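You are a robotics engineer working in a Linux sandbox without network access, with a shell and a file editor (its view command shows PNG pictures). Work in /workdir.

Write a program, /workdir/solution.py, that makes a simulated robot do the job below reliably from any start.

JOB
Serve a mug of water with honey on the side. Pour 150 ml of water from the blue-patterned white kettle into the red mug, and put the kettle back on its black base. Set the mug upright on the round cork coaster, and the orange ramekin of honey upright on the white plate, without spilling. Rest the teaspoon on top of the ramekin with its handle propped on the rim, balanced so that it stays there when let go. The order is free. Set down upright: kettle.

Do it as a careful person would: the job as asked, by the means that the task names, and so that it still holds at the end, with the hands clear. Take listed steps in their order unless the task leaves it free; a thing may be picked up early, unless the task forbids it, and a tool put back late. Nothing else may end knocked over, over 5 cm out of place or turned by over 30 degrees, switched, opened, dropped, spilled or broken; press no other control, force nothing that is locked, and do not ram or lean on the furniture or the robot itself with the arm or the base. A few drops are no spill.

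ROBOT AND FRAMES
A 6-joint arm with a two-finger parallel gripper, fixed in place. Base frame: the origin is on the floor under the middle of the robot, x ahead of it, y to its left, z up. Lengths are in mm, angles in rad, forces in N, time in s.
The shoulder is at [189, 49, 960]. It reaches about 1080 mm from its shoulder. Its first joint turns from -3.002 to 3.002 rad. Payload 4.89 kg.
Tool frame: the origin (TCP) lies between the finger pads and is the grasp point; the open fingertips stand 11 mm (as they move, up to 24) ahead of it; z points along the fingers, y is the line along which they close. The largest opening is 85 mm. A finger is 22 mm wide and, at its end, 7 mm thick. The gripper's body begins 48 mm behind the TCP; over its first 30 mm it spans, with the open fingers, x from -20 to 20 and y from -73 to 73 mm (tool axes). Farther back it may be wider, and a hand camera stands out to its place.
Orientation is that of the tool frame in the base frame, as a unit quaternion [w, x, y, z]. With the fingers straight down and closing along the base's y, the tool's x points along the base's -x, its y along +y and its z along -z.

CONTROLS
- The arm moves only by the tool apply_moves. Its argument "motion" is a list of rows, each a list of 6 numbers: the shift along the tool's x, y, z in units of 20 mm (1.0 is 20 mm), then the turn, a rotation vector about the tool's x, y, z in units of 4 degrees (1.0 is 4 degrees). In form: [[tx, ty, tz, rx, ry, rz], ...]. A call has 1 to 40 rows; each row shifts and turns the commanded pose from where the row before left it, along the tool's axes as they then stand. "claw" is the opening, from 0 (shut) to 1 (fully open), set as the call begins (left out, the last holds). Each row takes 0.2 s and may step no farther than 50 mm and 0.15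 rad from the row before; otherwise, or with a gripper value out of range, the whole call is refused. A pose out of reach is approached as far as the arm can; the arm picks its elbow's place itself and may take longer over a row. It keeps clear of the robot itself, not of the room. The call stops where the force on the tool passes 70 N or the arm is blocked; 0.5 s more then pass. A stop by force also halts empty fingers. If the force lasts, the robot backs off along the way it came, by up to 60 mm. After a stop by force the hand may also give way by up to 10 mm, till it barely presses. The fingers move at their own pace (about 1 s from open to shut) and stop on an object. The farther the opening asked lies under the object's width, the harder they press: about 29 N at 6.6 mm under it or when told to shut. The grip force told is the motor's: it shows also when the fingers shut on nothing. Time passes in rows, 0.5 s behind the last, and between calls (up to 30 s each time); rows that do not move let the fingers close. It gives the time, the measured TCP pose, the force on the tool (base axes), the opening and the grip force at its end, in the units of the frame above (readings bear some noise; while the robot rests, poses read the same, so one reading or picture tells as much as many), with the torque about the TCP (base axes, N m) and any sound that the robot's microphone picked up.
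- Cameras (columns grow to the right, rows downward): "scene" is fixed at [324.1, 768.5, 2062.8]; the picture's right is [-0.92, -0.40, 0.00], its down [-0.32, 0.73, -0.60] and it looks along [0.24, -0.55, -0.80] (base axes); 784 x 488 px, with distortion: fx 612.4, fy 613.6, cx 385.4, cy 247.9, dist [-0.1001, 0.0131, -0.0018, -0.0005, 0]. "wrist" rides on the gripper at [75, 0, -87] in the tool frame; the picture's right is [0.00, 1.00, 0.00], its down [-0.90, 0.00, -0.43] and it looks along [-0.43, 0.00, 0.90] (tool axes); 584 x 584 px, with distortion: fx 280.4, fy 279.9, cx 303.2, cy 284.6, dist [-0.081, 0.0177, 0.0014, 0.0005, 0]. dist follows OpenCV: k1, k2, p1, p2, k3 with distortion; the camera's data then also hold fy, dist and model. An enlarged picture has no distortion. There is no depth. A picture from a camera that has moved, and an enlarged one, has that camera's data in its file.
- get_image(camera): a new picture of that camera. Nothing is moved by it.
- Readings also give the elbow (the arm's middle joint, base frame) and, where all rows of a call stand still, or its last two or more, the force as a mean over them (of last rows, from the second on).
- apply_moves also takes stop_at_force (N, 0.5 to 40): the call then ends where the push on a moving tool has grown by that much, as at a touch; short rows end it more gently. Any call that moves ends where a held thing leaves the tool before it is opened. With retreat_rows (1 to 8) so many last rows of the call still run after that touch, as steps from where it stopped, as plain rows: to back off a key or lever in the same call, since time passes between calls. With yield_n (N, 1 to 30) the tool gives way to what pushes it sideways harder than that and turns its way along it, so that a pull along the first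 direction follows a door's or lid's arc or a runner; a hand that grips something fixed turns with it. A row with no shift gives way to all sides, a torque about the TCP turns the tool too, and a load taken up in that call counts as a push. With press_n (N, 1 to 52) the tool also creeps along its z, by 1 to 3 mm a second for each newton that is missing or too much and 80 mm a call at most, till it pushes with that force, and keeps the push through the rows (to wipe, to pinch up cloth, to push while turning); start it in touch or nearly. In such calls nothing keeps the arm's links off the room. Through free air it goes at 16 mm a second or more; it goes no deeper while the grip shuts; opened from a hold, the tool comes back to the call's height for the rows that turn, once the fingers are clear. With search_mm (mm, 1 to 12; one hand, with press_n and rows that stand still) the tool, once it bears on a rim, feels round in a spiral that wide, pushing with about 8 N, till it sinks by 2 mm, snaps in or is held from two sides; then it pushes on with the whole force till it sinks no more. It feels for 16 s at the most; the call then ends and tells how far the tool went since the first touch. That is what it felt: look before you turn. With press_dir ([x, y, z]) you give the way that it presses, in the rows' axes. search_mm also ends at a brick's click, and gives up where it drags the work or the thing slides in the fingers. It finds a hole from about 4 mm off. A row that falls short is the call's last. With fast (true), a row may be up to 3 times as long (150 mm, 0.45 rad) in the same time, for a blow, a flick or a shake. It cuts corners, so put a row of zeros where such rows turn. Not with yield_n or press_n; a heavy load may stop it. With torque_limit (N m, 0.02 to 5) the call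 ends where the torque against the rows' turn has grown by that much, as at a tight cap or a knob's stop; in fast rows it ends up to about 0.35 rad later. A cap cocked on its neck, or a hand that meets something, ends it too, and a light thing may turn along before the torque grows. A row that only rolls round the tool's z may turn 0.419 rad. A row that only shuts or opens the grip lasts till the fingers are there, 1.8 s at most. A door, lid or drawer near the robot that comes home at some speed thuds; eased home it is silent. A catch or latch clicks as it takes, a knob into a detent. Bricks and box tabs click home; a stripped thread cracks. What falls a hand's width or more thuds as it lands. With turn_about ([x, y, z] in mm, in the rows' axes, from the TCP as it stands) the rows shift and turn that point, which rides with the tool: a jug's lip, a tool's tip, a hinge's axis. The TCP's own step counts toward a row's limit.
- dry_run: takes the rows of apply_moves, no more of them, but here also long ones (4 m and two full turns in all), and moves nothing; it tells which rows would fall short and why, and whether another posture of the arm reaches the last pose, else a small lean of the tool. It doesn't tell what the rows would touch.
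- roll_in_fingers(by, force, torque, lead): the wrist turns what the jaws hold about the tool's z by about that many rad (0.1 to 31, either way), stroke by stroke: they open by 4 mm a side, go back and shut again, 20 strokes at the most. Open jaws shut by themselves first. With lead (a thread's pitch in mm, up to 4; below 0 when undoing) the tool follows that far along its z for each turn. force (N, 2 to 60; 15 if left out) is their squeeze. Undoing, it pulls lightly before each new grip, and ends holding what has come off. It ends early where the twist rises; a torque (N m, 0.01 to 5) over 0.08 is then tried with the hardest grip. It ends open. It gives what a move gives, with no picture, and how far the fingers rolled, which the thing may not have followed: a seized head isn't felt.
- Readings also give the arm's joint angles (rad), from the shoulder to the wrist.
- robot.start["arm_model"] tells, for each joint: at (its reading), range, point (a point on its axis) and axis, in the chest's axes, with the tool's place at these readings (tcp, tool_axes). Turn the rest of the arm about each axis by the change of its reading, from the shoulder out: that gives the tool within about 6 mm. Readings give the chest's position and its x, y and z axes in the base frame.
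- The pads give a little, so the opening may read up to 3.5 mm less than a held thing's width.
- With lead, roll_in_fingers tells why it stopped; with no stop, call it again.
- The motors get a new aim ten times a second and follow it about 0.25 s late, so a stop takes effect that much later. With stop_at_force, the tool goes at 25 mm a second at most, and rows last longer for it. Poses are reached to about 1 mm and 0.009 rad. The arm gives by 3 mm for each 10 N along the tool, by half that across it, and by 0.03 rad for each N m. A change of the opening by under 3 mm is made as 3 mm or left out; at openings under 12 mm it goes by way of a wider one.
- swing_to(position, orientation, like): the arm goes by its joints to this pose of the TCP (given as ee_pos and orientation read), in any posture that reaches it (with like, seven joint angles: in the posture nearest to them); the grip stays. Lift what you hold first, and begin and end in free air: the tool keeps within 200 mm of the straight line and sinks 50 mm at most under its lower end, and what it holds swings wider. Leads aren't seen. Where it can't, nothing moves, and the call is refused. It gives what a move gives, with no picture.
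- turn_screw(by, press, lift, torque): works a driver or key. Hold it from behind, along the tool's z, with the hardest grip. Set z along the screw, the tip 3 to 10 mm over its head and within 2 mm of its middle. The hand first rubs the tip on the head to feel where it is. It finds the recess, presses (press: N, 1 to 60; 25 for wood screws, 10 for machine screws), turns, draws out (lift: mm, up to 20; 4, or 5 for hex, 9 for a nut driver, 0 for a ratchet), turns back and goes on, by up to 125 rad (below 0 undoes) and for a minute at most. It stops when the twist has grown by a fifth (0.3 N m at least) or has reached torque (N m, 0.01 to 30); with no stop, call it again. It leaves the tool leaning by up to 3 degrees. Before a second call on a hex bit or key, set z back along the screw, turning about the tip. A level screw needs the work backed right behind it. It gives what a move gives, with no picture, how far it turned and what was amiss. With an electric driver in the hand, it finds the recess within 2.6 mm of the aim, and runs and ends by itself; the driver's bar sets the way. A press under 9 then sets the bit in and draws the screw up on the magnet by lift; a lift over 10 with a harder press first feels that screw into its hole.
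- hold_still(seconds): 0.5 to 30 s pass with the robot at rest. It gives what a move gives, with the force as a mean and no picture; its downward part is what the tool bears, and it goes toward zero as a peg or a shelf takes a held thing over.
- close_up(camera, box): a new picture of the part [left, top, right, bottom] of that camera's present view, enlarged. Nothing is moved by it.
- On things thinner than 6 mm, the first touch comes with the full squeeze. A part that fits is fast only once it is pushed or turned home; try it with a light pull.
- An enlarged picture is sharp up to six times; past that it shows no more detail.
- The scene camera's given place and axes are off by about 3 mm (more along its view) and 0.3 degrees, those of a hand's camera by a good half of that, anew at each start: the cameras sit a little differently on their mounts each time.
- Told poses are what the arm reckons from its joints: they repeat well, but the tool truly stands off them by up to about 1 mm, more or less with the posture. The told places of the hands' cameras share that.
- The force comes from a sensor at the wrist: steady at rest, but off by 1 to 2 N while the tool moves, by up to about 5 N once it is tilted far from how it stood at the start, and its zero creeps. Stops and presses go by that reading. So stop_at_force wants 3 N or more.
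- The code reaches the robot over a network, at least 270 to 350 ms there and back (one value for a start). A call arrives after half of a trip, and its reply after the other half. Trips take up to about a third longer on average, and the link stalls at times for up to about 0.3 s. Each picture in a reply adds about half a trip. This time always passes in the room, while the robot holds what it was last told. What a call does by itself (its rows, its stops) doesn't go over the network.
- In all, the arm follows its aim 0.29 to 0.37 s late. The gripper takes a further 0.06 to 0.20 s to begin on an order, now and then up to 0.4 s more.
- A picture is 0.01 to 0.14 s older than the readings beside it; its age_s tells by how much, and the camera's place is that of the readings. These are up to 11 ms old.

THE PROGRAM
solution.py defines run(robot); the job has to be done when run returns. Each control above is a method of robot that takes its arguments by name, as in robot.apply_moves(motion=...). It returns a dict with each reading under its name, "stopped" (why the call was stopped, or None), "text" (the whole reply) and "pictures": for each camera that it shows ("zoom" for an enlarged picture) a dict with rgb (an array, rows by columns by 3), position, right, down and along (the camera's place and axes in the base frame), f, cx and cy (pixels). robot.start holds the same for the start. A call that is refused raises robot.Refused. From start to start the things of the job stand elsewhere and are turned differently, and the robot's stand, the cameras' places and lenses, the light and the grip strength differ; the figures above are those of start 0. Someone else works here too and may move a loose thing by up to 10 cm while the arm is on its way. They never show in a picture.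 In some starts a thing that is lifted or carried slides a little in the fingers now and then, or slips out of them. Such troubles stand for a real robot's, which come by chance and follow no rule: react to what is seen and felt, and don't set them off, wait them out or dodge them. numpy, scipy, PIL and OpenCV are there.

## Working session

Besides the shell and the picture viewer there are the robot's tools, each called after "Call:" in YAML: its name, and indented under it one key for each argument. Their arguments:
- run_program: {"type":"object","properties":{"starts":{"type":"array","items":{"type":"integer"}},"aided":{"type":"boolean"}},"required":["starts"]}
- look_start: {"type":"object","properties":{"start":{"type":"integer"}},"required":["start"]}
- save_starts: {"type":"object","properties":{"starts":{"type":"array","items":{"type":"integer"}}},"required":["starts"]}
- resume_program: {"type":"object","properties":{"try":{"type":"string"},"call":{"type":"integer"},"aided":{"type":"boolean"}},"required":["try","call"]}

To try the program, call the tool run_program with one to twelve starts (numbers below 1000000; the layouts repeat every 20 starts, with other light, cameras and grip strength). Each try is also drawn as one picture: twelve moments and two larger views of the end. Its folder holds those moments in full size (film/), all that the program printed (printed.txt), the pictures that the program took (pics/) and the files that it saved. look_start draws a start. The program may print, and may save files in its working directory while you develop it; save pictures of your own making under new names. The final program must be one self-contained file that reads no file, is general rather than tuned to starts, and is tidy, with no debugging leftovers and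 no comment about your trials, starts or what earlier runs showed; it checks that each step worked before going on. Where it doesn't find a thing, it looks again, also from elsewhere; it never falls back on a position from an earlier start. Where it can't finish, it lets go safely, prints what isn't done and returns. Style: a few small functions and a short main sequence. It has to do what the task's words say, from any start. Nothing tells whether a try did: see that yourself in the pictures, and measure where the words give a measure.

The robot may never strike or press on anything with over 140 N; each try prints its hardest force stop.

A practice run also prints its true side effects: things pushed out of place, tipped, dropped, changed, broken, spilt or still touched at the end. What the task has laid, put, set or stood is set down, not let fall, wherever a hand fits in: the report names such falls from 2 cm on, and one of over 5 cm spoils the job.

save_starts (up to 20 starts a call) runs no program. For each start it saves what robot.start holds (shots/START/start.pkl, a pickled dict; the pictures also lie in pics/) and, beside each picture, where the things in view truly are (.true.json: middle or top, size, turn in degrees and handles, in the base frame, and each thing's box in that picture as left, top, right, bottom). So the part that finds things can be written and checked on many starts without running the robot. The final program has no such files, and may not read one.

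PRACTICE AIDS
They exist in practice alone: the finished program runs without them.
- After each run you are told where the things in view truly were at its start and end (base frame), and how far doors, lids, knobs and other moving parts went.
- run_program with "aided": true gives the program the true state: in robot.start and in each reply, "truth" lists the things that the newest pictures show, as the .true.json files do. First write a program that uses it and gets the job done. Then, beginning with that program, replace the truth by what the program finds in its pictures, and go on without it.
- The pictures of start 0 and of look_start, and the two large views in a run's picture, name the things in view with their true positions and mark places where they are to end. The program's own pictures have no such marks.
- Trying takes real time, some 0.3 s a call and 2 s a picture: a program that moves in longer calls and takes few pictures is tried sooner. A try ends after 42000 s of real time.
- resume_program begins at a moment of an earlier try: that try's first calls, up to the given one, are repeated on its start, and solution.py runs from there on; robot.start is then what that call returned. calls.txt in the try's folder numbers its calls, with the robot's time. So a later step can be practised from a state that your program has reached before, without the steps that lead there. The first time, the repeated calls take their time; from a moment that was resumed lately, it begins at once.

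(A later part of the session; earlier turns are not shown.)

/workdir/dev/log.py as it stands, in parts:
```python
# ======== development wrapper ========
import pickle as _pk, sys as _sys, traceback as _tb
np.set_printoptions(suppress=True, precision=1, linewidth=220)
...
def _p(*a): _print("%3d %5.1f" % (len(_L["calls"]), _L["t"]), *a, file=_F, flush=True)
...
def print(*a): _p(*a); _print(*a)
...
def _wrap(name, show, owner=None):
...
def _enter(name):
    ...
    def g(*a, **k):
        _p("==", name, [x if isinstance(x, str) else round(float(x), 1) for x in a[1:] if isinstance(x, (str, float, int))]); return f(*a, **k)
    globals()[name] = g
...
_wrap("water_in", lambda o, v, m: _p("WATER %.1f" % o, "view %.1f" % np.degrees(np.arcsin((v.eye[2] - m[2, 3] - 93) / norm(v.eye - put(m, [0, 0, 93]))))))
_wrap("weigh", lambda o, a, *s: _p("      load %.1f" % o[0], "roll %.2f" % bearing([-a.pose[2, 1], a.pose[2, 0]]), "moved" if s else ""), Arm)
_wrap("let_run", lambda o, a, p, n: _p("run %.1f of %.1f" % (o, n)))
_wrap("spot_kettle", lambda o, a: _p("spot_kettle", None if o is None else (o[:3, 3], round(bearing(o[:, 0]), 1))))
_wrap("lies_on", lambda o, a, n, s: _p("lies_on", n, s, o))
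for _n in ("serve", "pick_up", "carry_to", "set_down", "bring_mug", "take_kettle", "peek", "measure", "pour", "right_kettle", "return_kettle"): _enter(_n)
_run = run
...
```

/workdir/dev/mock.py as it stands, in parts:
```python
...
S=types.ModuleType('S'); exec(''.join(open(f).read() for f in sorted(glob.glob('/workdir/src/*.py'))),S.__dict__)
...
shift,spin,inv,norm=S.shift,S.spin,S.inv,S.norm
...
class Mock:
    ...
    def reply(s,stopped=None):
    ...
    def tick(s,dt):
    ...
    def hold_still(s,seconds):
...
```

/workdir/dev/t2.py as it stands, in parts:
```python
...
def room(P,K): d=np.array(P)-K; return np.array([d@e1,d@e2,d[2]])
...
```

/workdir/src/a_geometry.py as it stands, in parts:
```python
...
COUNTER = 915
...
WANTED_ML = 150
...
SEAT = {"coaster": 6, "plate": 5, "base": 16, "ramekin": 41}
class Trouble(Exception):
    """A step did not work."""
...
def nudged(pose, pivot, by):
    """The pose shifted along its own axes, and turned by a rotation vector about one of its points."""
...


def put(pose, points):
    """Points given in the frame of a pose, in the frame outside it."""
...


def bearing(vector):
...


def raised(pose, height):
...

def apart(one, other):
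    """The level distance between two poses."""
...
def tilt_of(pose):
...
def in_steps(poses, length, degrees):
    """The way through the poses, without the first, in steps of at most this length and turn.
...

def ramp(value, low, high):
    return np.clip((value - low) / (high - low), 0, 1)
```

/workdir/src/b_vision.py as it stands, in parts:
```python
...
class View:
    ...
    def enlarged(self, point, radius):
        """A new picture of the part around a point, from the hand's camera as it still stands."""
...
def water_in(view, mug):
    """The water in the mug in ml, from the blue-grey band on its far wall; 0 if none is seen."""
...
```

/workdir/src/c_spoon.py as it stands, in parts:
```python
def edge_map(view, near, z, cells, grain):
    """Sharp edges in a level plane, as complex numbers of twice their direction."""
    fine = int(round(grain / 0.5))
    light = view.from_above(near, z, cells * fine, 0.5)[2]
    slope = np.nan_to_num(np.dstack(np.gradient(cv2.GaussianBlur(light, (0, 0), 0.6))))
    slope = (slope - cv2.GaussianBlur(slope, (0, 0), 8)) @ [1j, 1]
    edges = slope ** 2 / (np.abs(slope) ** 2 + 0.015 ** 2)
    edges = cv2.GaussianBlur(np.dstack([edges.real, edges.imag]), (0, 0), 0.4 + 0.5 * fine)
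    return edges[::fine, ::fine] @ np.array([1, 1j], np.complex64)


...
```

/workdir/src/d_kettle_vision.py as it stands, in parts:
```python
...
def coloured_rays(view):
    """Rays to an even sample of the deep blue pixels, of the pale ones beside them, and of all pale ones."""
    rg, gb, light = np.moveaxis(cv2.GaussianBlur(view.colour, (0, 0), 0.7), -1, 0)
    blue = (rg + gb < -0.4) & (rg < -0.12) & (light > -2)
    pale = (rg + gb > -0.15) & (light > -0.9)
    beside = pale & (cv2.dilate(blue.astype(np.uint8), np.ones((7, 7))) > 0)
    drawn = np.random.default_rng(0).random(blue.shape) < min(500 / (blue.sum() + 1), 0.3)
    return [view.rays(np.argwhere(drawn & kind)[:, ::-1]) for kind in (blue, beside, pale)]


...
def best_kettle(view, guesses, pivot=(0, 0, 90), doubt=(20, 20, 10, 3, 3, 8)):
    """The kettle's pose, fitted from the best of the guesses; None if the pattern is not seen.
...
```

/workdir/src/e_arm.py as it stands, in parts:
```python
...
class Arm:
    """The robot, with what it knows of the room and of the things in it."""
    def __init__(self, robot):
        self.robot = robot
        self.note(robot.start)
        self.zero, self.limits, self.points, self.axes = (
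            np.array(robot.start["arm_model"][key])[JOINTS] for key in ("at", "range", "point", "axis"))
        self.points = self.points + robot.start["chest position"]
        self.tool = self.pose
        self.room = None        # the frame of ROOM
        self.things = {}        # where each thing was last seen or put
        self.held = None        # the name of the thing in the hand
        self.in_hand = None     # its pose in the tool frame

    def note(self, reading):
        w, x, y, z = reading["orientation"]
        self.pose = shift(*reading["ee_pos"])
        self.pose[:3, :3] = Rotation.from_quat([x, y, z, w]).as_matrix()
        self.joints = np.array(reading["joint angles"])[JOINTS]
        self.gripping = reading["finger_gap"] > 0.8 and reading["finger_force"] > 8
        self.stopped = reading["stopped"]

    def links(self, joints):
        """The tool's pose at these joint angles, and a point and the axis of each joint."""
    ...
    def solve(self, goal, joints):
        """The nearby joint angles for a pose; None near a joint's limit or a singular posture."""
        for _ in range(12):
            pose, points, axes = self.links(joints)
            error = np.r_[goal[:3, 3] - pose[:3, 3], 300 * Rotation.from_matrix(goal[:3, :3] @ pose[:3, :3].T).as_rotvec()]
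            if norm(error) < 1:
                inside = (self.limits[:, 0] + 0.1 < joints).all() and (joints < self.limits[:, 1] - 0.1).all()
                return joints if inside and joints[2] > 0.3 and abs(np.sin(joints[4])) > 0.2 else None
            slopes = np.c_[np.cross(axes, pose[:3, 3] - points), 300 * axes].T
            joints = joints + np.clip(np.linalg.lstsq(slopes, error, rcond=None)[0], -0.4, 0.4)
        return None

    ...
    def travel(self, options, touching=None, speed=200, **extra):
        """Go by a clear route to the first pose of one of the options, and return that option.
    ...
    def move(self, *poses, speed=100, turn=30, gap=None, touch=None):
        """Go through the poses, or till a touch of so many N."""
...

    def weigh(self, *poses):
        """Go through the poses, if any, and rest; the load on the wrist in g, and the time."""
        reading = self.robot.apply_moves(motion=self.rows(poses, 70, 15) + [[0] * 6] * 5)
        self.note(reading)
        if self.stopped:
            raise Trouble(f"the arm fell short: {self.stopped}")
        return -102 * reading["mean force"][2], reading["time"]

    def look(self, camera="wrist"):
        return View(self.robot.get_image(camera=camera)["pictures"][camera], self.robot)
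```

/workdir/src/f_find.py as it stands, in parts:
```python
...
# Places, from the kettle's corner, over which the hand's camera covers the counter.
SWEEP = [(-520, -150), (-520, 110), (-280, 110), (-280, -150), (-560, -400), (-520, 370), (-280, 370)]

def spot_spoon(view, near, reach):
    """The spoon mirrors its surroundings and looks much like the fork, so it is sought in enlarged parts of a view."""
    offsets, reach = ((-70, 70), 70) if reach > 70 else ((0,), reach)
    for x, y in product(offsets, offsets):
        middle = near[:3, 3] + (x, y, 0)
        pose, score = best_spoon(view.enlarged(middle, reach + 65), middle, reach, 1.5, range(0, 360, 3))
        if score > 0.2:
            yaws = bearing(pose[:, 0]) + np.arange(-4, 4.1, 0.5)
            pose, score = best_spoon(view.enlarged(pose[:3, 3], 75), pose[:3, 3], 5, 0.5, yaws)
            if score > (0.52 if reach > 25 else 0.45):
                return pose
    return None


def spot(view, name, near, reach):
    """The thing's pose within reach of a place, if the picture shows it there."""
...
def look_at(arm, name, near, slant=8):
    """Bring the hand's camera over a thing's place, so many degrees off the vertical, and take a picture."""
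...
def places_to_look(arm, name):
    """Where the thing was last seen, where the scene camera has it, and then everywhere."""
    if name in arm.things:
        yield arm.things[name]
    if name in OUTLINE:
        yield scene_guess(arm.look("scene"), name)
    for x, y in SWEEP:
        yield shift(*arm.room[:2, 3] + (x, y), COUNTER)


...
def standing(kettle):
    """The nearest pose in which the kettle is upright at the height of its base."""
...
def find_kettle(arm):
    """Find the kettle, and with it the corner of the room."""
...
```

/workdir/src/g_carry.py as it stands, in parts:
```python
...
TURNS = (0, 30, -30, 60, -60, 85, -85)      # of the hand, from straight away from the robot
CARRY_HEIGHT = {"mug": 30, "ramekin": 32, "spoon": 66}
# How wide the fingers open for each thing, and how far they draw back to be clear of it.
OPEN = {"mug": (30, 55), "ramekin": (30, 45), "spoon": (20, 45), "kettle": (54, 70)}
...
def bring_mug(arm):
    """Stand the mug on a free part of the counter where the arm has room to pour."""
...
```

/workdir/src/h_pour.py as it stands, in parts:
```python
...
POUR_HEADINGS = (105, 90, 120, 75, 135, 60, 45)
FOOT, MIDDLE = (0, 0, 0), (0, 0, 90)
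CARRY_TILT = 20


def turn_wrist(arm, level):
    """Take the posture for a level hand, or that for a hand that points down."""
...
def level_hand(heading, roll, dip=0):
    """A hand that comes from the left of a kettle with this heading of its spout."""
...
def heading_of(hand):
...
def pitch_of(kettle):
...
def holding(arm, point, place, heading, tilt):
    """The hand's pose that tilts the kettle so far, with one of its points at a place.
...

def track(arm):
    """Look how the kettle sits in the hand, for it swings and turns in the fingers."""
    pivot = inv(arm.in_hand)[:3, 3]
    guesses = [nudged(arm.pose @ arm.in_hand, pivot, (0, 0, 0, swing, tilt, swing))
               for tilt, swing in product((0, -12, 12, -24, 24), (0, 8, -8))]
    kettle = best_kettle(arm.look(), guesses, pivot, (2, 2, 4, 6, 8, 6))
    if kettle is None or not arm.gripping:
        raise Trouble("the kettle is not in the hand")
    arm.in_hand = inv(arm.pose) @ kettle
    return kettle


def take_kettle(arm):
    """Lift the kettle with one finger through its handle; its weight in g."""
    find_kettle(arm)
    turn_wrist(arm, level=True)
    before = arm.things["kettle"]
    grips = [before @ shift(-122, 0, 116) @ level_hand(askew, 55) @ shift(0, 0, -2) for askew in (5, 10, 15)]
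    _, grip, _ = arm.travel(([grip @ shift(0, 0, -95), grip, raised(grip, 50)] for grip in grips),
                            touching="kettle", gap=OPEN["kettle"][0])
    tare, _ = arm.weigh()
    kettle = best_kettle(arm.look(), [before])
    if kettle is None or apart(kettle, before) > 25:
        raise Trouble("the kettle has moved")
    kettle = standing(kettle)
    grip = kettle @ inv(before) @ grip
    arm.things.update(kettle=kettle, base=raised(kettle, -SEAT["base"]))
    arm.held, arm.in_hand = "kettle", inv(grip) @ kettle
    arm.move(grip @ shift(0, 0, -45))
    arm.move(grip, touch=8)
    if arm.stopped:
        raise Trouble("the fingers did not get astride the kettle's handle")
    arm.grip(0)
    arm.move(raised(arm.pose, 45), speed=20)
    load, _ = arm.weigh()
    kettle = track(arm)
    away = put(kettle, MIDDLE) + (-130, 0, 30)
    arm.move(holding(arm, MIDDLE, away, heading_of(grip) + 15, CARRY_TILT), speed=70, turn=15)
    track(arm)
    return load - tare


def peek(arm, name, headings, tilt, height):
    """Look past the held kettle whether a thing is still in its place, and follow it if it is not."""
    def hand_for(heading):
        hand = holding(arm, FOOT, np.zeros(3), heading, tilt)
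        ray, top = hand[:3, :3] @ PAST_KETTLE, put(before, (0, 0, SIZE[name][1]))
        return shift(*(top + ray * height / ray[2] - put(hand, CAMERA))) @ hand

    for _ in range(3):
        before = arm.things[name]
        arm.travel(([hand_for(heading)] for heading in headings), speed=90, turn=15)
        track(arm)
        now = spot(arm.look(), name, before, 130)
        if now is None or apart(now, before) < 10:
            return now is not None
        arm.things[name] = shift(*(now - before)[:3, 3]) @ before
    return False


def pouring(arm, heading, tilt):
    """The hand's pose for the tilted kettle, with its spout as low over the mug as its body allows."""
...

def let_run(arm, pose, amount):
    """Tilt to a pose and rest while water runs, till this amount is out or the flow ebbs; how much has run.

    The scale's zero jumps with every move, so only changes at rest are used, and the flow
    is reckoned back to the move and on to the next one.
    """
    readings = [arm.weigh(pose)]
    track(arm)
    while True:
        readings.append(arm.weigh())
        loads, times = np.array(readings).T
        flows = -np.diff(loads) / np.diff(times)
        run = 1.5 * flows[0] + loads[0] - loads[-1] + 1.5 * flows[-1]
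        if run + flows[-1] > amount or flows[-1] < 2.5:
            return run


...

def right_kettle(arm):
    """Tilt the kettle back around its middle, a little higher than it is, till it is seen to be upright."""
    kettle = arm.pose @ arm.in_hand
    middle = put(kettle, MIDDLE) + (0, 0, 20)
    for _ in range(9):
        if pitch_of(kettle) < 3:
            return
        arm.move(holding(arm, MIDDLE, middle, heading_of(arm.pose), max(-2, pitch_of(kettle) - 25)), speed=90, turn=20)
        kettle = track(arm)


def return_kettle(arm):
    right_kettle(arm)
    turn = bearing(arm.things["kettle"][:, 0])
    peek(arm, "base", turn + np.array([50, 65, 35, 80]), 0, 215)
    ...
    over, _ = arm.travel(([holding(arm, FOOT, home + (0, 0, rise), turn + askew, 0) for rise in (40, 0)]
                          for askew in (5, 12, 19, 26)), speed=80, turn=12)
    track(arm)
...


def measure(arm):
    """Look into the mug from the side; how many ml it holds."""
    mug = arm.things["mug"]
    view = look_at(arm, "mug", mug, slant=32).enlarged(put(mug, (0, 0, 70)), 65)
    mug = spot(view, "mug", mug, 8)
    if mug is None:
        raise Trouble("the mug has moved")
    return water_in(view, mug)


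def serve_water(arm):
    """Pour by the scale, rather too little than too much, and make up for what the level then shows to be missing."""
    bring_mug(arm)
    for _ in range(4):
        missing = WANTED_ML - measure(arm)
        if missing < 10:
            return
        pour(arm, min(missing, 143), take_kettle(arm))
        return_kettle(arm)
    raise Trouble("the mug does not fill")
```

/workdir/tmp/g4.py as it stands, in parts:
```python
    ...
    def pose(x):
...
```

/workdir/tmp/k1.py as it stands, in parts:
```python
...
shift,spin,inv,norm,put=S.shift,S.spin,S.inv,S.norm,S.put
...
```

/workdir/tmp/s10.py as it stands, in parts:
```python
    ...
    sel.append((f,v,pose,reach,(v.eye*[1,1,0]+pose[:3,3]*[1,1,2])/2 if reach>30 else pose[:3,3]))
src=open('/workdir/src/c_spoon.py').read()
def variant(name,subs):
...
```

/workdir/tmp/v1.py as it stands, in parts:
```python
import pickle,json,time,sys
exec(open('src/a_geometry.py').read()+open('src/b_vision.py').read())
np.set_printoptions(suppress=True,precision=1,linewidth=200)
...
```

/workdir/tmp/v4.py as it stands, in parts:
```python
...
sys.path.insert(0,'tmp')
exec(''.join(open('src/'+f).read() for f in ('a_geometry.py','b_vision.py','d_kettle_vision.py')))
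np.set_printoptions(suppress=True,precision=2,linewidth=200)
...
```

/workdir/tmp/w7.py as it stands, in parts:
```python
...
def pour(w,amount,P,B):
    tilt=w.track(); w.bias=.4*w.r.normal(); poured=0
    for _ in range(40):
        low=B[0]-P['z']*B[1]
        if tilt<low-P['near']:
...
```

```bash
cd /workdir; cp -r src src_old2; python3 - <<'E'
import re
def sub(f,a,b):
    s=open('src/'+f).read(); assert s.count(a)==1,(f,a,s.count(a)); open('src/'+f,'w').write(s.replace(a,b))
sub('d_kettle_vision.py',"""    pale = (rg + gb > -0.15) & (light > -0.9)
""","""    pale = (rg + gb > -0.15) & (light > -0.9)
    pale[int(0.8 * len(pale)):] = False     # the gripper has pale pins
""")
sub('c_spoon.py','def edge_map','def edge_map')
sub('f_find.py',"SWEEP = [(-520, -150), (-520, 110), (-280, 110), (-280, -150), (-560, -400), (-520, 370), (-280, 370)]",
"SWEEP = [(x, y) for y in (-160, 100) for x in (-580, -460, -340, -680, -220)] \\\n    + [(-640, -400), (-480, -400), (-500, 370), (-300, 370)]")
sub('f_find.py',"        yield shift(*arm.room[:2, 3] + (x, y), COUNTER)","        yield shift(*arm.room[:2, 3] + (x, y) + np.random.uniform(-15, 15, 2), COUNTER)")
sub('f_find.py',"0.52 if reach","0.55 if reach")
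sub('g_carry.py','{"mug": 30, "ramekin": 32, "spoon": 66}','{"mug": 35, "ramekin": 43, "spoon": 66}')
sub('e_arm.py','''        self.in_hand = None     # its pose in the tool frame
''','''        self.in_hand = None     # its pose in the tool frame
        self.water = 0          # ml in the mug
        self.brim = (66.5, 3.5)     # the kettle's tilt at which the water reaches its lip, and the doubt in that
''')
sub('e_arm.py','''        self.stopped = reading["stopped"]
''','''        self.stopped, self.time = reading["stopped"], reading["time"]
''')
s=open('src/e_arm.py').read(); a=s.index('    def weigh(self'); b=s.index('    def look(self')
s=s[:a]+'''    def weigh(self):
        """The load on the wrist in g, over a second of rest, and the time of that."""
        reading = self.robot.hold_still(seconds=1)
        return -102 * reading["mean force"][2], reading["time"] - 0.5

'''+s[b:]; open('src/e_arm.py','w').write(s)

s=open('src/h_pour.py').read()
a=s.index('def track(arm)'); b=s.index('def peek(')
s=s[:a]+'''def track(arm):
    """Look how the kettle sits in the hand, for it swings and turns in the fingers."""
    view, pivot = arm.look(), inv(arm.in_hand)[:3, 3]
    for swings in ((0, 8, -8), (18, -18, 30, -30)):
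        guesses = [nudged(arm.pose @ arm.in_hand, pivot, (0, 0, 0, swing, tilt, swing))
                   for tilt, swing in product((0, -12, 12, -24, 24), swings)]
        kettle = best_kettle(view, guesses, pivot, (2, 2, 4, 6, 8, 6))
        if kettle is not None and arm.gripping:
            arm.in_hand = inv(arm.pose) @ kettle
            return kettle
    raise Trouble("the kettle is not in the hand")


def take_kettle(arm):
    """Lift the kettle with one finger through its handle, as square to it as the arm's reach allows.

    A hand that is askew also dips, so that the kettle hangs straight once it has swung into line.
    """
    find_kettle(arm)
    turn_wrist(arm, level=True)
    before = arm.things["kettle"]
    grips = [before @ shift(-122, 0, 116) @ level_hand(askew, 55, 0.6 * askew) @ shift(0, 0, -6)
             for askew in range(0, 16, 3)]
    _, grip, _ = arm.travel(([grip @ shift(0, 0, -90), grip, raised(grip, 50)] for grip in grips),
                            touching="kettle", gap=OPEN["kettle"][0])
    kettle = best_kettle(arm.look(), [before])
    if kettle is None or apart(kettle, before) > 25:
        raise Trouble("the kettle has moved")
    kettle = standing(kettle)
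    grip = kettle @ inv(before) @ grip
    arm.things.update(kettle=kettle, base=raised(kettle, -SEAT["base"]))
    arm.held, arm.in_hand = "kettle", inv(grip) @ kettle
    arm.move(grip @ shift(0, 0, -45))
    arm.move(grip, touch=8)
    if arm.stopped:
        raise Trouble("the fingers did not get astride the kettle's handle")
    arm.grip(0)
    arm.move(raised(arm.pose, 45), speed=20)
    away = put(track(arm), MIDDLE) + (-130, 0, 30)
    arm.move(holding(arm, MIDDLE, away, heading_of(grip) + 15, CARRY_TILT), speed=70, turn=15)
    track(arm)


'''+s[b:]
a=s.index('def let_run('); b=s.index('def right_kettle(')
s=s[:a]+'''def tilt_over_mug(arm):
    """Bring the spout over the mug and tilt till the water is nearly at its lip; the spout's heading."""
    if not peek(arm, "mug", POUR_HEADINGS, CARRY_TILT, 225):
        raise Trouble("the mug is not in its place")
    start, *_ = arm.travel(([pouring(arm, heading, tilt) for tilt in (CARRY_TILT, 45, 62, 80, 105)]
                            for heading in POUR_HEADINGS), touching="mug", speed=90, turn=15)
    heading, dry = heading_of(start), arm.brim[0] - arm.brim[1] - 2
    for _ in range(20):
        tilt = pitch_of(track(arm))
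        if tilt > dry - 2:
            break
        arm.move(pouring(arm, heading, min(tilt + (18 if tilt < 35 else 9), dry)), speed=70, turn=15)
    mug = spot(arm.look("scene"), "mug", arm.things["mug"], 110)
    if mug is not None and apart(mug, arm.things["mug"]) > 28:
        raise Trouble("the mug has moved")
    return heading


def head_left(seconds):
    """What is left of each head after a time, as the water runs over the lip as over a weir."""
    return HEADS / (1 + 0.0112 * seconds * np.maximum(HEADS, 0) ** 0.5) ** 2


def let_run(arm, pose, wanted):
    """Tilt to a pose and rest till the mug has the wanted water or the flow ebbs.

    The scale's zero jumps with every move, so only the loss of weight at rest is of use.
    It tells what head the move has made, and so how much will have run when the next move takes effect.
    """
    arm.move(pose, speed=70, turn=15)
    start, before = arm.time - 0.4, arm.water
    first_load, first_time = arm.weigh()
    tilt = pitch_of(track(arm))
    belief = bell(tilt - HEADS / ML_PER_DEGREE - arm.brim[0], np.hypot(arm.brim[1], 0.7))
    while True:
        load, time = arm.weigh()
        odds = belief * bell(first_load - load - head_left(first_time - start) + head_left(time - start), 5.5)
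        odds, left = odds / odds.sum(), head_left(time - start + 1.4)
        head = odds @ left
        arm.water = before + odds @ HEADS - head
        arm.brim = tilt - head / ML_PER_DEGREE, np.sqrt(odds @ (left - head) ** 2) / ML_PER_DEGREE
        if arm.water + head / 10 > wanted or head < 16:
            return


def pour(arm, wanted):
    """Tilt the kettle in a few steps till the mug has about this much water."""
    heading = tilt_over_mug(arm)
    for _ in range(12):
        tilt = pitch_of(arm.pose @ arm.in_hand)
        aim = arm.brim[0] - arm.brim[1] + min(wanted - arm.water + 18, 130) / ML_PER_DEGREE
        let_run(arm, pouring(arm, heading, np.clip(aim, tilt + 0.5, tilt + 7)), wanted)
        if arm.water > wanted - 6 or tilt > 100:
            return


'''+s[b:]
s=s.replace("for askew in (5, 12, 19, 26))","for askew in range(0, 25, 4))")
a=s.index('def measure(')
s=s[:a]+'''def measure(arm):
    """Look into the mug from the side; how many ml it holds, or 0 if too few to see."""
    mug = arm.things["mug"]
    view = look_at(arm, "mug", mug, slant=32).enlarged(put(mug, (0, 0, 70)), 65)
    mug = spot(view, "mug", mug, 8)
    if mug is None:
        raise Trouble("the mug has moved")
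    return water_in(view, mug)


def serve_water(arm):
    """Pour by the scale, rather too little than too much, and make up for what the level shows to be missing."""
    bring_mug(arm)
    for _ in range(5):
        arm.water = measure(arm) or arm.water
        if arm.water > WANTED_ML - 10:
            return
        take_kettle(arm)
        pour(arm, arm.water + 0.87 * (WANTED_ML - arm.water))
        return_kettle(arm)
    raise Trouble("the mug does not fill")
'''
s=s.replace('''CARRY_TILT = 20
''','''CARRY_TILT = 20
HEADS = np.arange(-300.0, 300.0)        # how many ml may stand above the spout's lip
ML_PER_DEGREE = 19.3                    # what tilting adds to that
''')
open('src/h_pour.py','w').write(s)
sub('a_geometry.py','''def ramp(value, low, high):
    return np.clip((value - low) / (high - low), 0, 1)
''','''def ramp(value, low, high):
    return np.clip((value - low) / (high - low), 0, 1)


def bell(error, spread):
    return np.exp(-0.5 * (error / spread) ** 2) + 1e-5
''')
s=open('dev/log.py').read()
s=s.replace('''_wrap("weigh", lambda o, a, *s: _p("      load %.1f" % o[0], "roll %.2f" % bearing([-a.pose[2, 1], a.pose[2, 0]]), "moved" if s else ""), Arm)''','''_wrap("weigh", lambda o, a: _p("      load %.1f" % o[0], "roll %.2f" % bearing([-a.pose[2, 1], a.pose[2, 0]]), "water %.1f brim %.2f %.2f" % (a.water, *a.brim)), Arm)''')
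s=s.replace('''_wrap("let_run", lambda o, a, p, n: _p("run %.1f of %.1f" % (o, n)))''','''_wrap("let_run", lambda o, a, p, n: _p("run %.1f of %.1f" % (a.water, n), "brim %.2f %.2f" % a.brim))''')
s=s.replace('''_p("==", name, [''','''_p("==", name, "wall %d" % (_time.time() - _T0), [''').replace("import pickle as _pk,","import time as _time; _T0 = _time.time()\nimport pickle as _pk,")
s=s.replace('"pour", "right_kettle"','"pour", "tilt_over_mug", "right_kettle"')
open('dev/log.py','w').write(s)
E
cat dev/dry.py; cat dev/mock.py; cat dev/show.sh; cat dev/grip.py
```

```text
_D = {"n": 0}
def pour(arm, amount, weight):
    _p("weight %.0f" % weight); _D["n"] += 1
    if not peek(arm, "mug", POUR_HEADINGS, CARRY_TILT, 225):
        raise Trouble("the mug is not in its place")
    start, *_ = arm.travel(([pouring(arm, heading, tilt) for tilt in (CARRY_TILT, 45, 62, 80, 105)]
                            for heading in POUR_HEADINGS), touching="mug", speed=90, turn=15)
    track(arm)
_measure = measure
def measure(arm):
    _measure(arm); return 150 * _D["n"]
"""Kinematic stand-in for the robot, with perfect sight, to test the planner and the logic."""
import sys,pickle,time,glob,types
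sys.path.insert(0,'/workdir/tmp')
from lay import layout
S=types.ModuleType('S'); exec(''.join(open(f).read() for f in sorted(glob.glob('/workdir/src/*.py'))),S.__dict__)
import numpy as np
from scipy.spatial.transform import Rotation
np.set_printoptions(suppress=True,precision=1,linewidth=200)
shift,spin,inv,norm=S.shift,S.spin,S.inv,S.norm
class Refused(Exception): pass
class Mock:
    Refused=Refused
    def __init__(s,i,moves=None):
        s.start=pickle.load(open(f'/workdir/shots/{i}/start.pkl','rb')); s.k=S.Arm(s); s.pose=s.k.pose; s.q=s.k.joints
        s.T={k:shift(*c)@spin('z',y) for k,(c,y) in layout(i).items()}; s.T['base']=S.raised(s.T['kettle'],-16)
        for k,d in (moves or {}).items(): s.T[k]=shift(*d,0)@s.T[k]
        s.t=0; s.gap=85; s.held=None; s.ml=0; s.pics=0; s.calls=0; s.onset=73
    def reply(s,stopped=None):
        x,y,z,w=Rotation.from_matrix(s.pose[:3,:3]).as_quat(); s.calls+=1
        return {'orientation':[w,x,y,z],'ee_pos':s.pose[:3,3],'joint angles':np.insert(s.q,2,0),'finger_gap':s.gap,'finger_force':29*(s.gap<10 or bool(s.held)),'stopped':stopped,'time':s.t,'mean force':[0,0,(-15.2+s.ml/102)*(s.held=='kettle')]}
    def tick(s,dt):
        s.t+=dt
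        if s.held=='kettle':
            s.ml+=max(0,25*(S.tilt_of(s.T['kettle'])-s.onset)-s.ml)*(1-np.exp(-dt/4))
    def floor(s,n):
        z=915
        for k,r in (('coaster',48),('plate',50),('base',20),('ramekin',30)):
            if k!=n and S.apart(s.T[k],s.T[n])<r and (k!='ramekin' or n=='spoon'): z=max(z,s.T[k][2,3]+S.SEAT[k])
        return z
    def apply_moves(s,motion,claw=None,stop_at_force=None):
        assert len(motion)<=40
        if claw is not None:
            s.gap=claw*85
            if claw>0: s.held=None
            else:
                n=min(('mug','ramekin','spoon','kettle'),key=lambda n:abs(norm((inv(s.T[n])@s.pose)[:3,3])-{'mug':97,'ramekin':66,'spoon':30,'kettle':168}[n]))
                s.phi=0; s.held=n; s.inh=inv(s.pose)@s.T[n]; s.gap=35 if n=='kettle' else 4
        s.tick(.3)
        for r in motion:
            assert norm(r[:3])*20<=50 and np.radians(norm(r[3:])*4)<=.15
            d=shift(*np.array(r[:3])*20); d[:3,:3]=Rotation.from_rotvec(np.array(r[3:])*4,degrees=True).as_matrix()
            s.pose=s.pose@d; q=s.k.solve(s.pose,s.q)
            if q is None: print('   MOCK: near a limit',s.q,s.pose[:3,3]); return s.reply('limit')
            s.q=q; s.tick(max(.2,norm(r[:3])*20/25) if stop_at_force else .2)
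            if s.held: s.T[s.held]=s.pose@s.inh
            if s.held=='kettle' and s.phi==0 and 936<s.T['kettle'][2,3]<960:
                d=S.heading_of(s.pose)-3-S.bearing(s.T['kettle'][:,0]); c=s.pose[:3,3]; s.T['kettle']=shift(*c)@spin('z',d)@shift(*-c)@s.T['kettle']; s.inh=inv(s.pose)@s.T['kettle']
            if s.held=='kettle' and 'slip' in sys.argv:
                roll=S.tilt_of(s.T['kettle']); s.phi=getattr(s,'phi',0)
                lo=np.interp(roll,[35,55,68],[0,14,29]); hi=np.interp(roll,[0,30,62],[-3,14,29]); want=s.phi+.5*(np.clip(s.phi,min(lo,hi),max(lo,hi))-s.phi)
                s.inh=spin('z',want-s.phi)@s.inh; s.phi=want
            if stop_at_force and ((s.held and s.T[s.held][2,3]<s.floor(s.held)) or s.pose[2,3]<938.5): s.tick(.5); return s.reply('touch')
        s.tick(.5); return s.reply()
    def swing_to(s,position,orientation,like):
        s.q=np.array(like)[S.JOINTS]; s.pose=s.k.links(s.q)[0]; s.tick(3.5); return s.reply()
    def hold_still(s,seconds):
        s.tick(.6+seconds/2); r=s.reply(); s.tick(.2+seconds/2); r['time']=s.t; return r
def go(i,moves=None,verbose=False):
    m=Mock(i,moves); log=[]
    def look(arm,*a,**k): m.pics+=1; m.tick(.4); return types.SimpleNamespace(enlarged=lambda *a:None)
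    S.Arm.look=look
    S.scene_guess=lambda v,n: shift(*m.T[n][:2,3]+[9,-8],915)
    def spot(v,n,near,reach):
        if np.abs((m.T[n]-near)[:2,3]).max()>reach: return None
        return shift(*m.T[n][:2,3],near[2,3])@spin('z',S.bearing(m.T[n][:,0]) if n in('mug','spoon') else 0)
    S.spot=spot; S.spot_kettle=lambda arm:m.T['kettle']; S.best_kettle=lambda v,g,*a:m.T['kettle']; S.water_in=lambda v,p:m.ml
    def travel(arm,options,touching=None,**k):
        options=list(options); t0=time.time(); risks={}
        def risk(a,route,then,t): r=RISK(a,route,then,t); risks[id(route[-1]),len(route),round(route[0][2,3])]=r; return r
        S.Arm.risk=risk; mv=[]
        def move(a,*p,**kw): mv.append(p); S.Arm.move=MOVE; return MOVE(a,*p,**kw)
        S.Arm.move=move
        try: out=TRAVEL(arm,options,touching,**k)
        finally: S.Arm.move=MOVE
        p=mv[0]; rank=[j for j,o in enumerate(options) if o[0] is out[0]][0]; r=risks[id(p[-1]),len(p),round(p[0][2,3])]
        f=sys._getframe(1); who=f.f_code.co_name+':'+str(f.f_locals.get('name',arm.held))
        log.append((who,rank,len(p),r,time.time()-t0))
        if verbose: print('  %6.1f %-22s rank %d route %d (z %.0f) risk %.1f  to %s  q %s  %.1fs'%(m.t,who,rank,len(p),p[0][2,3],r,out[0][:3,3],np.round(arm.joints,2),time.time()-t0))
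        return out
    S.Arm.travel=travel
    S.run(m)
    print(i,'time %.0f calls %d pics %d ml %.0f plan %.0fs'%(m.t,m.calls,m.pics,m.ml,sum(l[4] for l in log)),' '.join('%s[r%d,%d,%.0f]'%l[:4] for l in log if l[3]>3 or l[2]>1 or 'kettle:' in l[0] and l[1]))
TRAVEL,RISK,MOVE=S.Arm.travel,S.Arm.risk,S.Arm.move
if __name__=='__main__':
    ids=[int(a) for a in sys.argv[1:] if a.isdigit()]
    for i in ids or range(20): go(i,verbose='v' in sys.argv)
#!/bin/bash
# compact print of the last run
d=${1:-$(ls -d runs/* | tail -1)}
sed -E 's/kettle \[[^]]*\] //; s/ +/ /g; s/\[ /[/g' $d/log.txt | cut -c1-${2:-170}
import re,sys,glob
for r in sorted(glob.glob(f'/workdir/runs/{sys.argv[1]}*')):
    t=open(r+'/log.txt').read()
    for part in t.split('== take_kettle')[1:]:
        part=part.split('== measure')[0]
        rows=[[float(x) for x in m] for m in re.findall(r'pitch (\S+) beta \S+ tcp \[ *(\S+) +(\S+) +(\S+) *\] phi (\S+) psi (\S+) lean (\S+) gap (\S+) agree (\S+)',part)]
        rows=[x for x in rows if abs(x[1]+125)<20]
        F=re.search(r'gap 3\d\.\d (\S+)',part)
        if len(rows)<3: continue
        a=rows[0]; R=[x for x in rows if x[7]<50]
        print(r.split('start')[1].rjust(4),'askew %.0f F %s'%(a[5],F and F[1]),'| y',*['%.0f'%x[2] for x in R[::3]],'| z',*['%.0f'%x[3] for x in R[::4]],'| lean',*['%.0f'%x[6] for x in R[::3]],'| psi',*['%.0f'%x[5] for x in R[::3]],'| phi',*['%.0f'%x[4] for x in R[::4]],'| a %.2f'%min(x[8] for x in R))
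```

```bash
cd /workdir; python3 - <<'E'
def sub(f,a,b):
    s=open(f).read(); assert s.count(a)==1,(f,a,s.count(a)); open(f,'w').write(s.replace(a,b))
sub('src/a_geometry.py',"** 2) + 1e-5","** 2) + 1e-9")
sub('src/h_pour.py',"np.hypot(arm.brim[1], 0.7))\n","np.hypot(arm.brim[1], 0.7)) + 1e-4\n")
sub('dev/mock.py',"s.ml+=max(0,25*(S.tilt_of(s.T['kettle'])-s.onset)-s.ml)*(1-np.exp(-dt/4))","h=max(0,19.3*(S.tilt_of(s.T['kettle'])-s.onset)-s.ml); s.ml+=h-h/(1+.0112*dt*h**.5)**2")
sub('dev/mock.py',"s.onset=73","s.onset=63+i%7")
sub('dev/mock.py',"s.tick(.6+seconds/2); r=s.reply(); s.tick(.2+seconds/2)","s.tick(.45+seconds/2); r=s.reply(); s.tick(seconds/2)")
E
cat > dev/dry.py <<'E'
_D = {"n": 0}
def pour(arm, wanted):
    _D["n"] += 1; arm.brim = (63, 1)
    tilt_over_mug(arm)
    if _D["n"] == 1:
        for _ in range(3): arm.weigh()
        _p(arm.robot.hold_still(seconds=1)["text"])
_measure = measure
def measure(arm):
    _measure(arm); return 75 * _D["n"]
E
time python3 dev/mock.py slip | uniq -c | cut -c1-230
```

```text
      1 Done
      1 0 time 266 calls 117 pics 54 ml 143 plan 1s 
      1 Done
      1 1 time 274 calls 118 pics 54 ml 143 plan 3s look_at:coaster[r16,3,0]
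      1 Done
      1 2 time 361 calls 149 pics 81 ml 143 plan 3s peek:mug[r0,3,0]
      1 Done
      1 3 time 370 calls 158 pics 83 ml 142 plan 2s 
      4 Trouble: there is no clear way
      1 Not done: water in the mug, kettle on its base
      1 4 time 208 calls 88 pics 33 ml 0 plan 3s 
      4 Trouble: there is no clear way
      1 Not done: water in the mug, kettle on its base
      1 5 time 204 calls 88 pics 33 ml 0 plan 3s 
      1 Done
      1 6 time 366 calls 155 pics 81 ml 146 plan 3s peek:mug[r0,3,0] return_kettle:kettle[r1,1,0]
      4 Trouble: there is no clear way
      1 Not done: water in the mug, kettle on its base
      1 7 time 208 calls 88 pics 33 ml 0 plan 3s 
      1 Done
      1 8 time 244 calls 106 pics 50 ml 143 plan 2s withdraw:None[r0,1,8]
      4 Trouble: there is no clear way
      1 Not done: water in the mug, kettle on its base
      1 9 time 214 calls 88 pics 33 ml 0 plan 3s withdraw:None[r0,1,9]
      1 Done
      1 10 time 383 calls 161 pics 84 ml 142 plan 4s take_kettle:None[r1,1,0] peek:mug[r0,3,0] return_kettle:kettle[r1,1,0] peek:mug[r0,3,0]
      1 Done
      1 11 time 371 calls 154 pics 82 ml 143 plan 4s peek:mug[r0,3,0] look_at:ramekin[r12,3,2]
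      4 Trouble: there is no clear way
      1 Not done: water in the mug, kettle on its base
      1 12 time 213 calls 87 pics 32 ml 0 plan 5s 
      1 Done
      1 13 time 375 calls 156 pics 81 ml 146 plan 3s peek:mug[r0,3,0] peek:mug[r0,3,0] return_kettle:kettle[r1,1,0]
      4 Trouble: there is no clear way
      1 Not done: water in the mug, kettle on its base
      1 14 time 213 calls 88 pics 33 ml 0 plan 5s 
      4 Trouble: there is no clear way
      1 Not done: water in the mug, kettle on its base
      1 15 time 211 calls 88 pics 33 ml 0 plan 4s 
      4 Trouble: there is no clear way
      1 Not done: water in the mug, kettle on its base
      1 16 time 208 calls 88 pics 33 ml 0 plan 4s 
      1 Done
      1 17 time 378 calls 159 pics 83 ml 142 plan 4s take_kettle:None[r1,1,0] peek:mug[r0,3,0]
      1 Done
      1 18 time 378 calls 155 pics 82 ml 143 plan 5s look_at:coaster[r16,3,5] peek:mug[r0,3,0] peek:mug[r0,3,0]
      4 Trouble: there is no clear way
      1 Not done: water in the mug, kettle on its base
      1 19 time 201 calls 88 pics 33 ml 0 plan 4s 
real	1m28.772s
user	1m27.776s
sys	0m0.179s
```

```bash
cd /workdir; cat > tmp/r1.py <<'E'
from k1 import *
import re
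src=''.join(open(f).read() for f in sorted(glob.glob('/workdir/src/*.py'))).replace('joints[2] > 0.3','joints[2] > 0.02').replace('range(12):\n            pose, points','range(40):\n            pose, points'); exec(src,S.__dict__)
R=types.SimpleNamespace(start=pickle.load(open('/workdir/shots/12/start.pkl','rb'))); arm=S.Arm(R)
down=arm.solve(S.HUB,arm.zero); q0=np.r_[down[:3],down[3]-np.pi/2,-.5,.8]
for K in ((1104,-35),(1104,35),(1069,-71),(1069,71)):
  k=shift(*K,931)@spin('z',37); arm.room=shift(*K,0)@spin('z',45); print(K)
  for f in (0,.3,.6):
    o=''
    for a in (0,3,6,9,12,15,18):
        g=k@shift(-122,0,116)@S.level_hand(a,55,f*a)@shift(0,0,-6); q=q0; e=[]
        for p0,p1 in ((arm.links(q0)[0],g@shift(0,0,-90)),(g@shift(0,0,-90),g),(g,S.raised(g,25)),(S.raised(g,25),S.raised(g,50))):
            for p in S.in_steps([p0,p1],40,10):
                q=arm.solve(p,q) if q is not None else None
            e.append(None if q is None else q[2])
        o+=' | %d: '%a+' '.join('--' if x is None else '%.2f'%x for x in e[1:])
    print('  dip x',f,o)
print(arm.limits, arm.points, arm.axes)
E
cd tmp; python3 r1.py
```

```text
(1104, -35)
  dip x 0  | 0: 0.21 -- -- | 3: 0.39 0.31 0.15 | 6: 0.50 0.44 0.35 | 9: 0.59 0.54 0.47 | 12: 0.67 0.62 0.56 | 15: 0.73 0.69 0.63 | 18: 0.78 0.74 0.69
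  dip x 0.3  | 0: 0.21 -- -- | 3: 0.34 0.24 -- | 6: 0.44 0.37 0.24 | 9: 0.51 0.45 0.35 | 12: 0.57 0.52 0.44 | 15: 0.62 0.57 0.50 | 18: 0.67 0.61 0.55
  dip x 0.6  | 0: 0.21 -- -- | 3: 0.30 0.16 -- | 6: 0.36 0.26 -- | 9: 0.41 0.32 0.17 | 12: 0.46 0.38 0.24 | 15: 0.49 0.41 0.29 | 18: 0.51 0.44 0.32
(1104, 35)
  dip x 0  | 0: -- -- -- | 3: 0.23 -- -- | 6: 0.40 0.32 0.17 | 9: 0.51 0.45 0.36 | 12: 0.60 0.55 0.49 | 15: 0.68 0.63 0.57 | 18: 0.74 0.70 0.65
  dip x 0.3  | 0: -- -- -- | 3: 0.15 -- -- | 6: 0.31 0.18 -- | 9: 0.41 0.34 0.19 | 12: 0.49 0.43 0.32 | 15: 0.56 0.50 0.41 | 18: 0.61 0.56 0.48
  dip x 0.6  | 0: -- -- -- | 3: -- -- -- | 6: 0.18 -- -- | 9: 0.28 -- -- | 12: 0.35 0.22 -- | 15: 0.40 0.29 -- | 18: 0.43 0.34 0.18
(1069, -71)
  dip x 0  | 0: 0.64 0.60 0.54 | 3: 0.72 0.68 0.62 | 6: 0.79 0.75 0.70 | 9: 0.85 0.81 0.76 | 12: 0.90 0.86 0.82 | 15: 0.94 0.91 0.87 | 18: 0.98 0.95 0.91
  dip x 0.3  | 0: 0.64 0.60 0.54 | 3: 0.70 0.65 0.60 | 6: 0.75 0.71 0.65 | 9: 0.79 0.75 0.70 | 12: 0.83 0.79 0.74 | 15: 0.86 0.82 0.77 | 18: 0.89 0.85 0.80
  dip x 0.6  | 0: 0.64 0.60 0.54 | 3: 0.68 0.63 0.57 | 6: 0.71 0.66 0.60 | 9: 0.73 0.69 0.63 | 12: 0.75 0.71 0.65 | 15: 0.77 0.72 0.66 | 18: 0.78 0.73 0.67
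(1069, 71)
  dip x 0  | 0: 0.44 0.37 0.25 | 3: 0.55 0.50 0.43 | 6: 0.65 0.60 0.54 | 9: 0.73 0.68 0.63 | 12: 0.80 0.76 0.71 | 15: 0.86 0.82 0.77 | 18: 0.91 0.88 0.83
  dip x 0.3  | 0: 0.44 0.37 0.25 | 3: 0.52 0.46 0.37 | 6: 0.59 0.54 0.47 | 9: 0.66 0.61 0.54 | 12: 0.71 0.67 0.61 | 15: 0.76 0.72 0.66 | 18: 0.81 0.76 0.71
  dip x 0.6  | 0: 0.44 0.37 0.25 | 3: 0.49 0.42 0.32 | 6: 0.53 0.47 0.38 | 9: 0.58 0.52 0.44 | 12: 0.62 0.56 0.49 | 15: 0.65 0.59 0.52 | 18: 0.68 0.62 0.55
[[-3.   3. ]
 [-1.7  2. ]
 [ 0.   2.9]
 [-1.2  4.8]
 [-3.   3. ]
 [-3.1  3.1]] [[  60.2   -0.1  960. ]
 [ 139.5  112.9  960. ]
 [   4.5   47.5 1378.7]
 [ 305.2 -163.5 1515.6]
 [ 378.2  -59.5 1515.6]
 [ 459.9 -117.  1415.5]] [[ 0.   0.   1. ]
 [ 0.6  0.8  0. ]
 [ 0.6  0.8  0. ]
 [-0.6 -0.8  0. ]
 [-0.8  0.6  0. ]
 [-0.   0.  -1. ]]
```

```bash
cd /workdir; python3 - <<'E'
s=open('src/h_pour.py').read()
a=s.index('def take_kettle(arm)'); b=s.index('def peek(')
s=s[:a]+'''def way_to_lift(kettle, askew):
    """The hand's poses before the handle, astride it, with the kettle off its base, and above that.

    A hand that is askew also dips at first, so that the kettle hangs straight once it has swung into line.
    """
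    grip, level = (kettle @ shift(-122, 0, 116) @ level_hand(askew, 55, dip) @ shift(0, 0, -6)
                   for dip in (0.45 * askew, 0))
    return [grip @ shift(0, 0, -90), grip, raised(grip, 22), raised(level, 45)]


def take_kettle(arm):
    """Lift the kettle with one finger through its handle, as square to it as the arm's reach allows."""
    find_kettle(arm)
    turn_wrist(arm, level=True)
    before = arm.things["kettle"]
    way = arm.travel((way_to_lift(before, askew) for askew in range(0, 20, 2)),
                     touching="kettle", gap=OPEN["kettle"][0])
    kettle = best_kettle(arm.look(), [before])
    if kettle is None or apart(kettle, before) > 25:
        raise Trouble("the kettle has moved")
    kettle = standing(kettle)
    _, grip, *lift = kettle @ inv(before) @ way
    arm.things.update(kettle=kettle, base=raised(kettle, -SEAT["base"]))
    arm.held, arm.in_hand = "kettle", inv(grip) @ kettle
    arm.move(grip @ shift(0, 0, -45))
    arm.move(grip, touch=8)
    if arm.stopped:
        raise Trouble("the fingers did not get astride the kettle's handle")
    arm.grip(0)
    arm.move(*lift, speed=20, turn=6)
    away = put(track(arm), MIDDLE) + (-130, 0, 30)
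    arm.move(holding(arm, MIDDLE, away, heading_of(grip) + 15, CARRY_TILT), speed=70, turn=15)
    track(arm)


'''+s[b:]
open('src/h_pour.py','w').write(s)
E
time python3 dev/mock.py 4 5 7 9 12 14 15 16 19 10 slip | uniq -c | cut -c1-230
```

```text
      1 Done
      1 4 time 365 calls 154 pics 82 ml 143 plan 4s take_kettle:None[r3,1,0] peek:mug[r0,3,0] return_kettle:kettle[r2,1,0] take_kettle:None[r1,1,0] return_kettle:kettle[r1,1,0]
      1    MOCK: near a limit [-0.1  1.2  0.3 -0.1 -2.3  0.6] [1009.8 -112.6 1072.8]
      1 Trouble: the arm fell short: limit
      1    MOCK: near a limit [-0.1  1.1  0.4 -0.1 -2.3  0.6] [1005.6 -107.2 1087.8]
      1 Trouble: the arm fell short: limit
      1    MOCK: near a limit [-0.1  1.1  0.4 -0.1 -2.3  0.6] [1005.6 -107.2 1087.8]
      1 Trouble: the arm fell short: limit
      1    MOCK: near a limit [-0.1  1.1  0.4 -0.1 -2.3  0.6] [1005.6 -107.2 1087.8]
      1 Trouble: the arm fell short: limit
      1 Trouble: there is no clear way
      1 Done
      1 5 time 440 calls 180 pics 93 ml 147 plan 3s take_kettle:None[r3,1,0] peek:mug[r0,3,0] return_kettle:kettle[r2,1,0] take_kettle:None[r2,1,0] peek:mug[r0,3,0] return_kettle:kettle[r2,1,0]
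      1 Done
      1 7 time 268 calls 118 pics 54 ml 143 plan 3s take_kettle:None[r3,1,0] peek:mug[r0,3,0] return_kettle:kettle[r2,1,0]
      1    MOCK: near a limit [-0.1  1.2  0.3 -0.1 -2.3  0.6] [1009.8 -112.6 1076.7]
      1 Trouble: the arm fell short: limit
      1    MOCK: near a limit [-0.1  1.1  0.4 -0.1 -2.3  0.6] [1005.6 -107.2 1087.8]
      1 Trouble: the arm fell short: limit
      1    MOCK: near a limit [-0.1  1.1  0.4 -0.1 -2.3  0.6] [1005.6 -107.2 1087.8]
      1 Trouble: the arm fell short: limit
      1    MOCK: near a limit [-0.1  1.1  0.4 -0.1 -2.3  0.6] [1005.6 -107.2 1087.8]
      1 Trouble: the arm fell short: limit
      1 Trouble: there is no clear way
      1 Done
      1 9 time 456 calls 182 pics 93 ml 143 plan 4s take_kettle:None[r3,1,0] peek:mug[r0,3,0] return_kettle:kettle[r2,1,0] take_kettle:None[r2,1,0] peek:mug[r0,3,0] return_kettle:kettle[r2,1,0] withdraw:None[r0,1,9]
      1    MOCK: near a limit [-0.1  1.2  0.3 -0.1 -2.3  0.6] [1009.8 -112.6 1076.7]
      1 Trouble: the arm fell short: limit
      1    MOCK: near a limit [-0.1  1.1  0.4 -0.1 -2.3  0.6] [1005.6 -107.2 1087.8]
      1 Trouble: the arm fell short: limit
      1    MOCK: near a limit [-0.1  1.1  0.4 -0.1 -2.3  0.6] [1005.6 -107.2 1087.8]
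      1 Trouble: the arm fell short: limit
      1    MOCK: near a limit [-0.1  1.1  0.4 -0.1 -2.3  0.6] [1005.6 -107.2 1087.8]
      1 Trouble: the arm fell short: limit
      1 Trouble: there is no clear way
      1    MOCK: near a limit [-0.1  1.2  0.3 -0.1 -2.4  0.6] [1005.6 -107.6 1065.4]
      1 Trouble: the arm fell short: limit
      1    MOCK: near a limit [-0.1  1.1  0.3 -0.1 -2.3  0.6] [1012.7 -116.  1088.2]
      1 Trouble: the arm fell short: limit
      1 Not done: water in the mug, kettle on its base
      1 12 time 443 calls 174 pics 79 ml 133 plan 6s take_kettle:None[r3,1,0] peek:mug[r0,3,0] peek:base[r0,3,0] return_kettle:kettle[r2,1,0] take_kettle:None[r1,1,0] return_kettle:kettle[r2,1,0]
      1    MOCK: near a limit [-0.1  1.1  0.4 -0.2 -2.1  0.7] [1019.   -54.6 1087.4]
      1 Trouble: the arm fell short: limit
      1    MOCK: near a limit [-0.1  1.1  0.4 -0.2 -2.1  0.7] [1019.   -54.6 1087.4]
      1 Trouble: the arm fell short: limit
      1    MOCK: near a limit [-0.1  1.1  0.4 -0.2 -2.1  0.7] [1019.   -54.6 1087.4]
      1 Trouble: the arm fell short: limit
      1    MOCK: near a limit [-0.1  1.1  0.4 -0.2 -2.1  0.7] [1019.   -54.6 1087.4]
      1 Trouble: the arm fell short: limit
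      1 Trouble: there is no clear way
      1 Done
      1 14 time 295 calls 125 pics 59 ml 145 plan 6s take_kettle:None[r6,1,0] peek:mug[r0,3,0]
      1    MOCK: near a limit [-0.   1.1  0.3 -0.2 -2.3  0.7] [1002.4  -34.4 1069.5]
      1 Trouble: the arm fell short: limit
      1 Done
      1 15 time 319 calls 137 pics 63 ml 143 plan 4s take_kettle:None[r5,1,0] return_kettle:kettle[r4,1,0]
      1    MOCK: near a limit [-0.1  1.2  0.3 -0.1 -2.3  0.6] [1009.8 -112.6 1076.7]
      1 Trouble: the arm fell short: limit
      1    MOCK: near a limit [-0.1  1.1  0.4 -0.1 -2.3  0.6] [1005.6 -107.2 1087.8]
      1 Trouble: the arm fell short: limit
      1    MOCK: near a limit [-0.1  1.1  0.4 -0.1 -2.3  0.6] [1005.6 -107.2 1087.8]
      1 Trouble: the arm fell short: limit
      1    MOCK: near a limit [-0.1  1.1  0.4 -0.1 -2.3  0.6] [1005.6 -107.2 1087.8]
      1 Trouble: the arm fell short: limit
      1 Trouble: there is no clear way
      1 Done
      1 16 time 444 calls 181 pics 92 ml 143 plan 5s take_kettle:None[r3,1,0] peek:mug[r0,3,0] return_kettle:kettle[r2,1,0] take_kettle:None[r2,1,0] peek:mug[r0,3,0] return_kettle:kettle[r2,1,0]
      1    MOCK: near a limit [-0.   1.1  0.3 -0.2 -2.3  0.7] [1002.4  -34.4 1069.5]
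      1 Trouble: the arm fell short: limit
      1    MOCK: near a limit [-0.   1.1  0.3 -0.1 -2.3  0.6] [1017.   -50.6 1084.3]
      1 Trouble: the arm fell short: limit
      1    MOCK: near a limit [-0.   1.2  0.3 -0.1 -2.3  0.6] [1012.5  -46.  1076.7]
      1 Trouble: the arm fell short: limit
      1    MOCK: near a limit [-0.   1.1  0.3 -0.1 -2.3  0.6] [1014.1  -47.7 1092. ]
      1 Trouble: the arm fell short: limit
      1 Not done: water in the mug, kettle on its base
      1 19 time 463 calls 190 pics 87 ml 135 plan 5s take_kettle:None[r5,1,0] return_kettle:kettle[r4,1,0] take_kettle:None[r1,1,0] return_kettle:kettle[r1,1,0] take_kettle:None[r1,1,0] return_kettle:kettle[r1,1,0]
      1    MOCK: near a limit [ 0.1  1.2  0.3 -0.1 -2.6  0.6] [ 964.7    7.3 1065.4]
      1 Trouble: the arm fell short: limit
      1    MOCK: near a limit [ 0.1  1.1  0.3 -0.1 -2.6  0.6] [ 966.     5.2 1088.2]
      1 Trouble: the arm fell short: limit
      1    MOCK: near a limit [ 0.1  1.2  0.3 -0.1 -2.6  0.6] [ 967.3    3.7 1076.7]
      1 Trouble: the arm fell short: limit
      1    MOCK: near a limit [ 0.1  1.1  0.3 -0.1 -2.6  0.6] [ 968.6    1.8 1088.2]
      1 Trouble: the arm fell short: limit
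      1 Not done: water in the mug, kettle on its base
      1 10 time 485 calls 193 pics 88 ml 134 plan 5s take_kettle:None[r1,1,0] peek:mug[r0,3,0] take_kettle:None[r1,1,0] return_kettle:kettle[r1,1,0] take_kettle:None[r1,1,0] return_kettle:kettle[r1,1,0] return_kettle:kettle[r1,1,0
real	0m50.613s
user	0m50.215s
sys	0m0.132s
```

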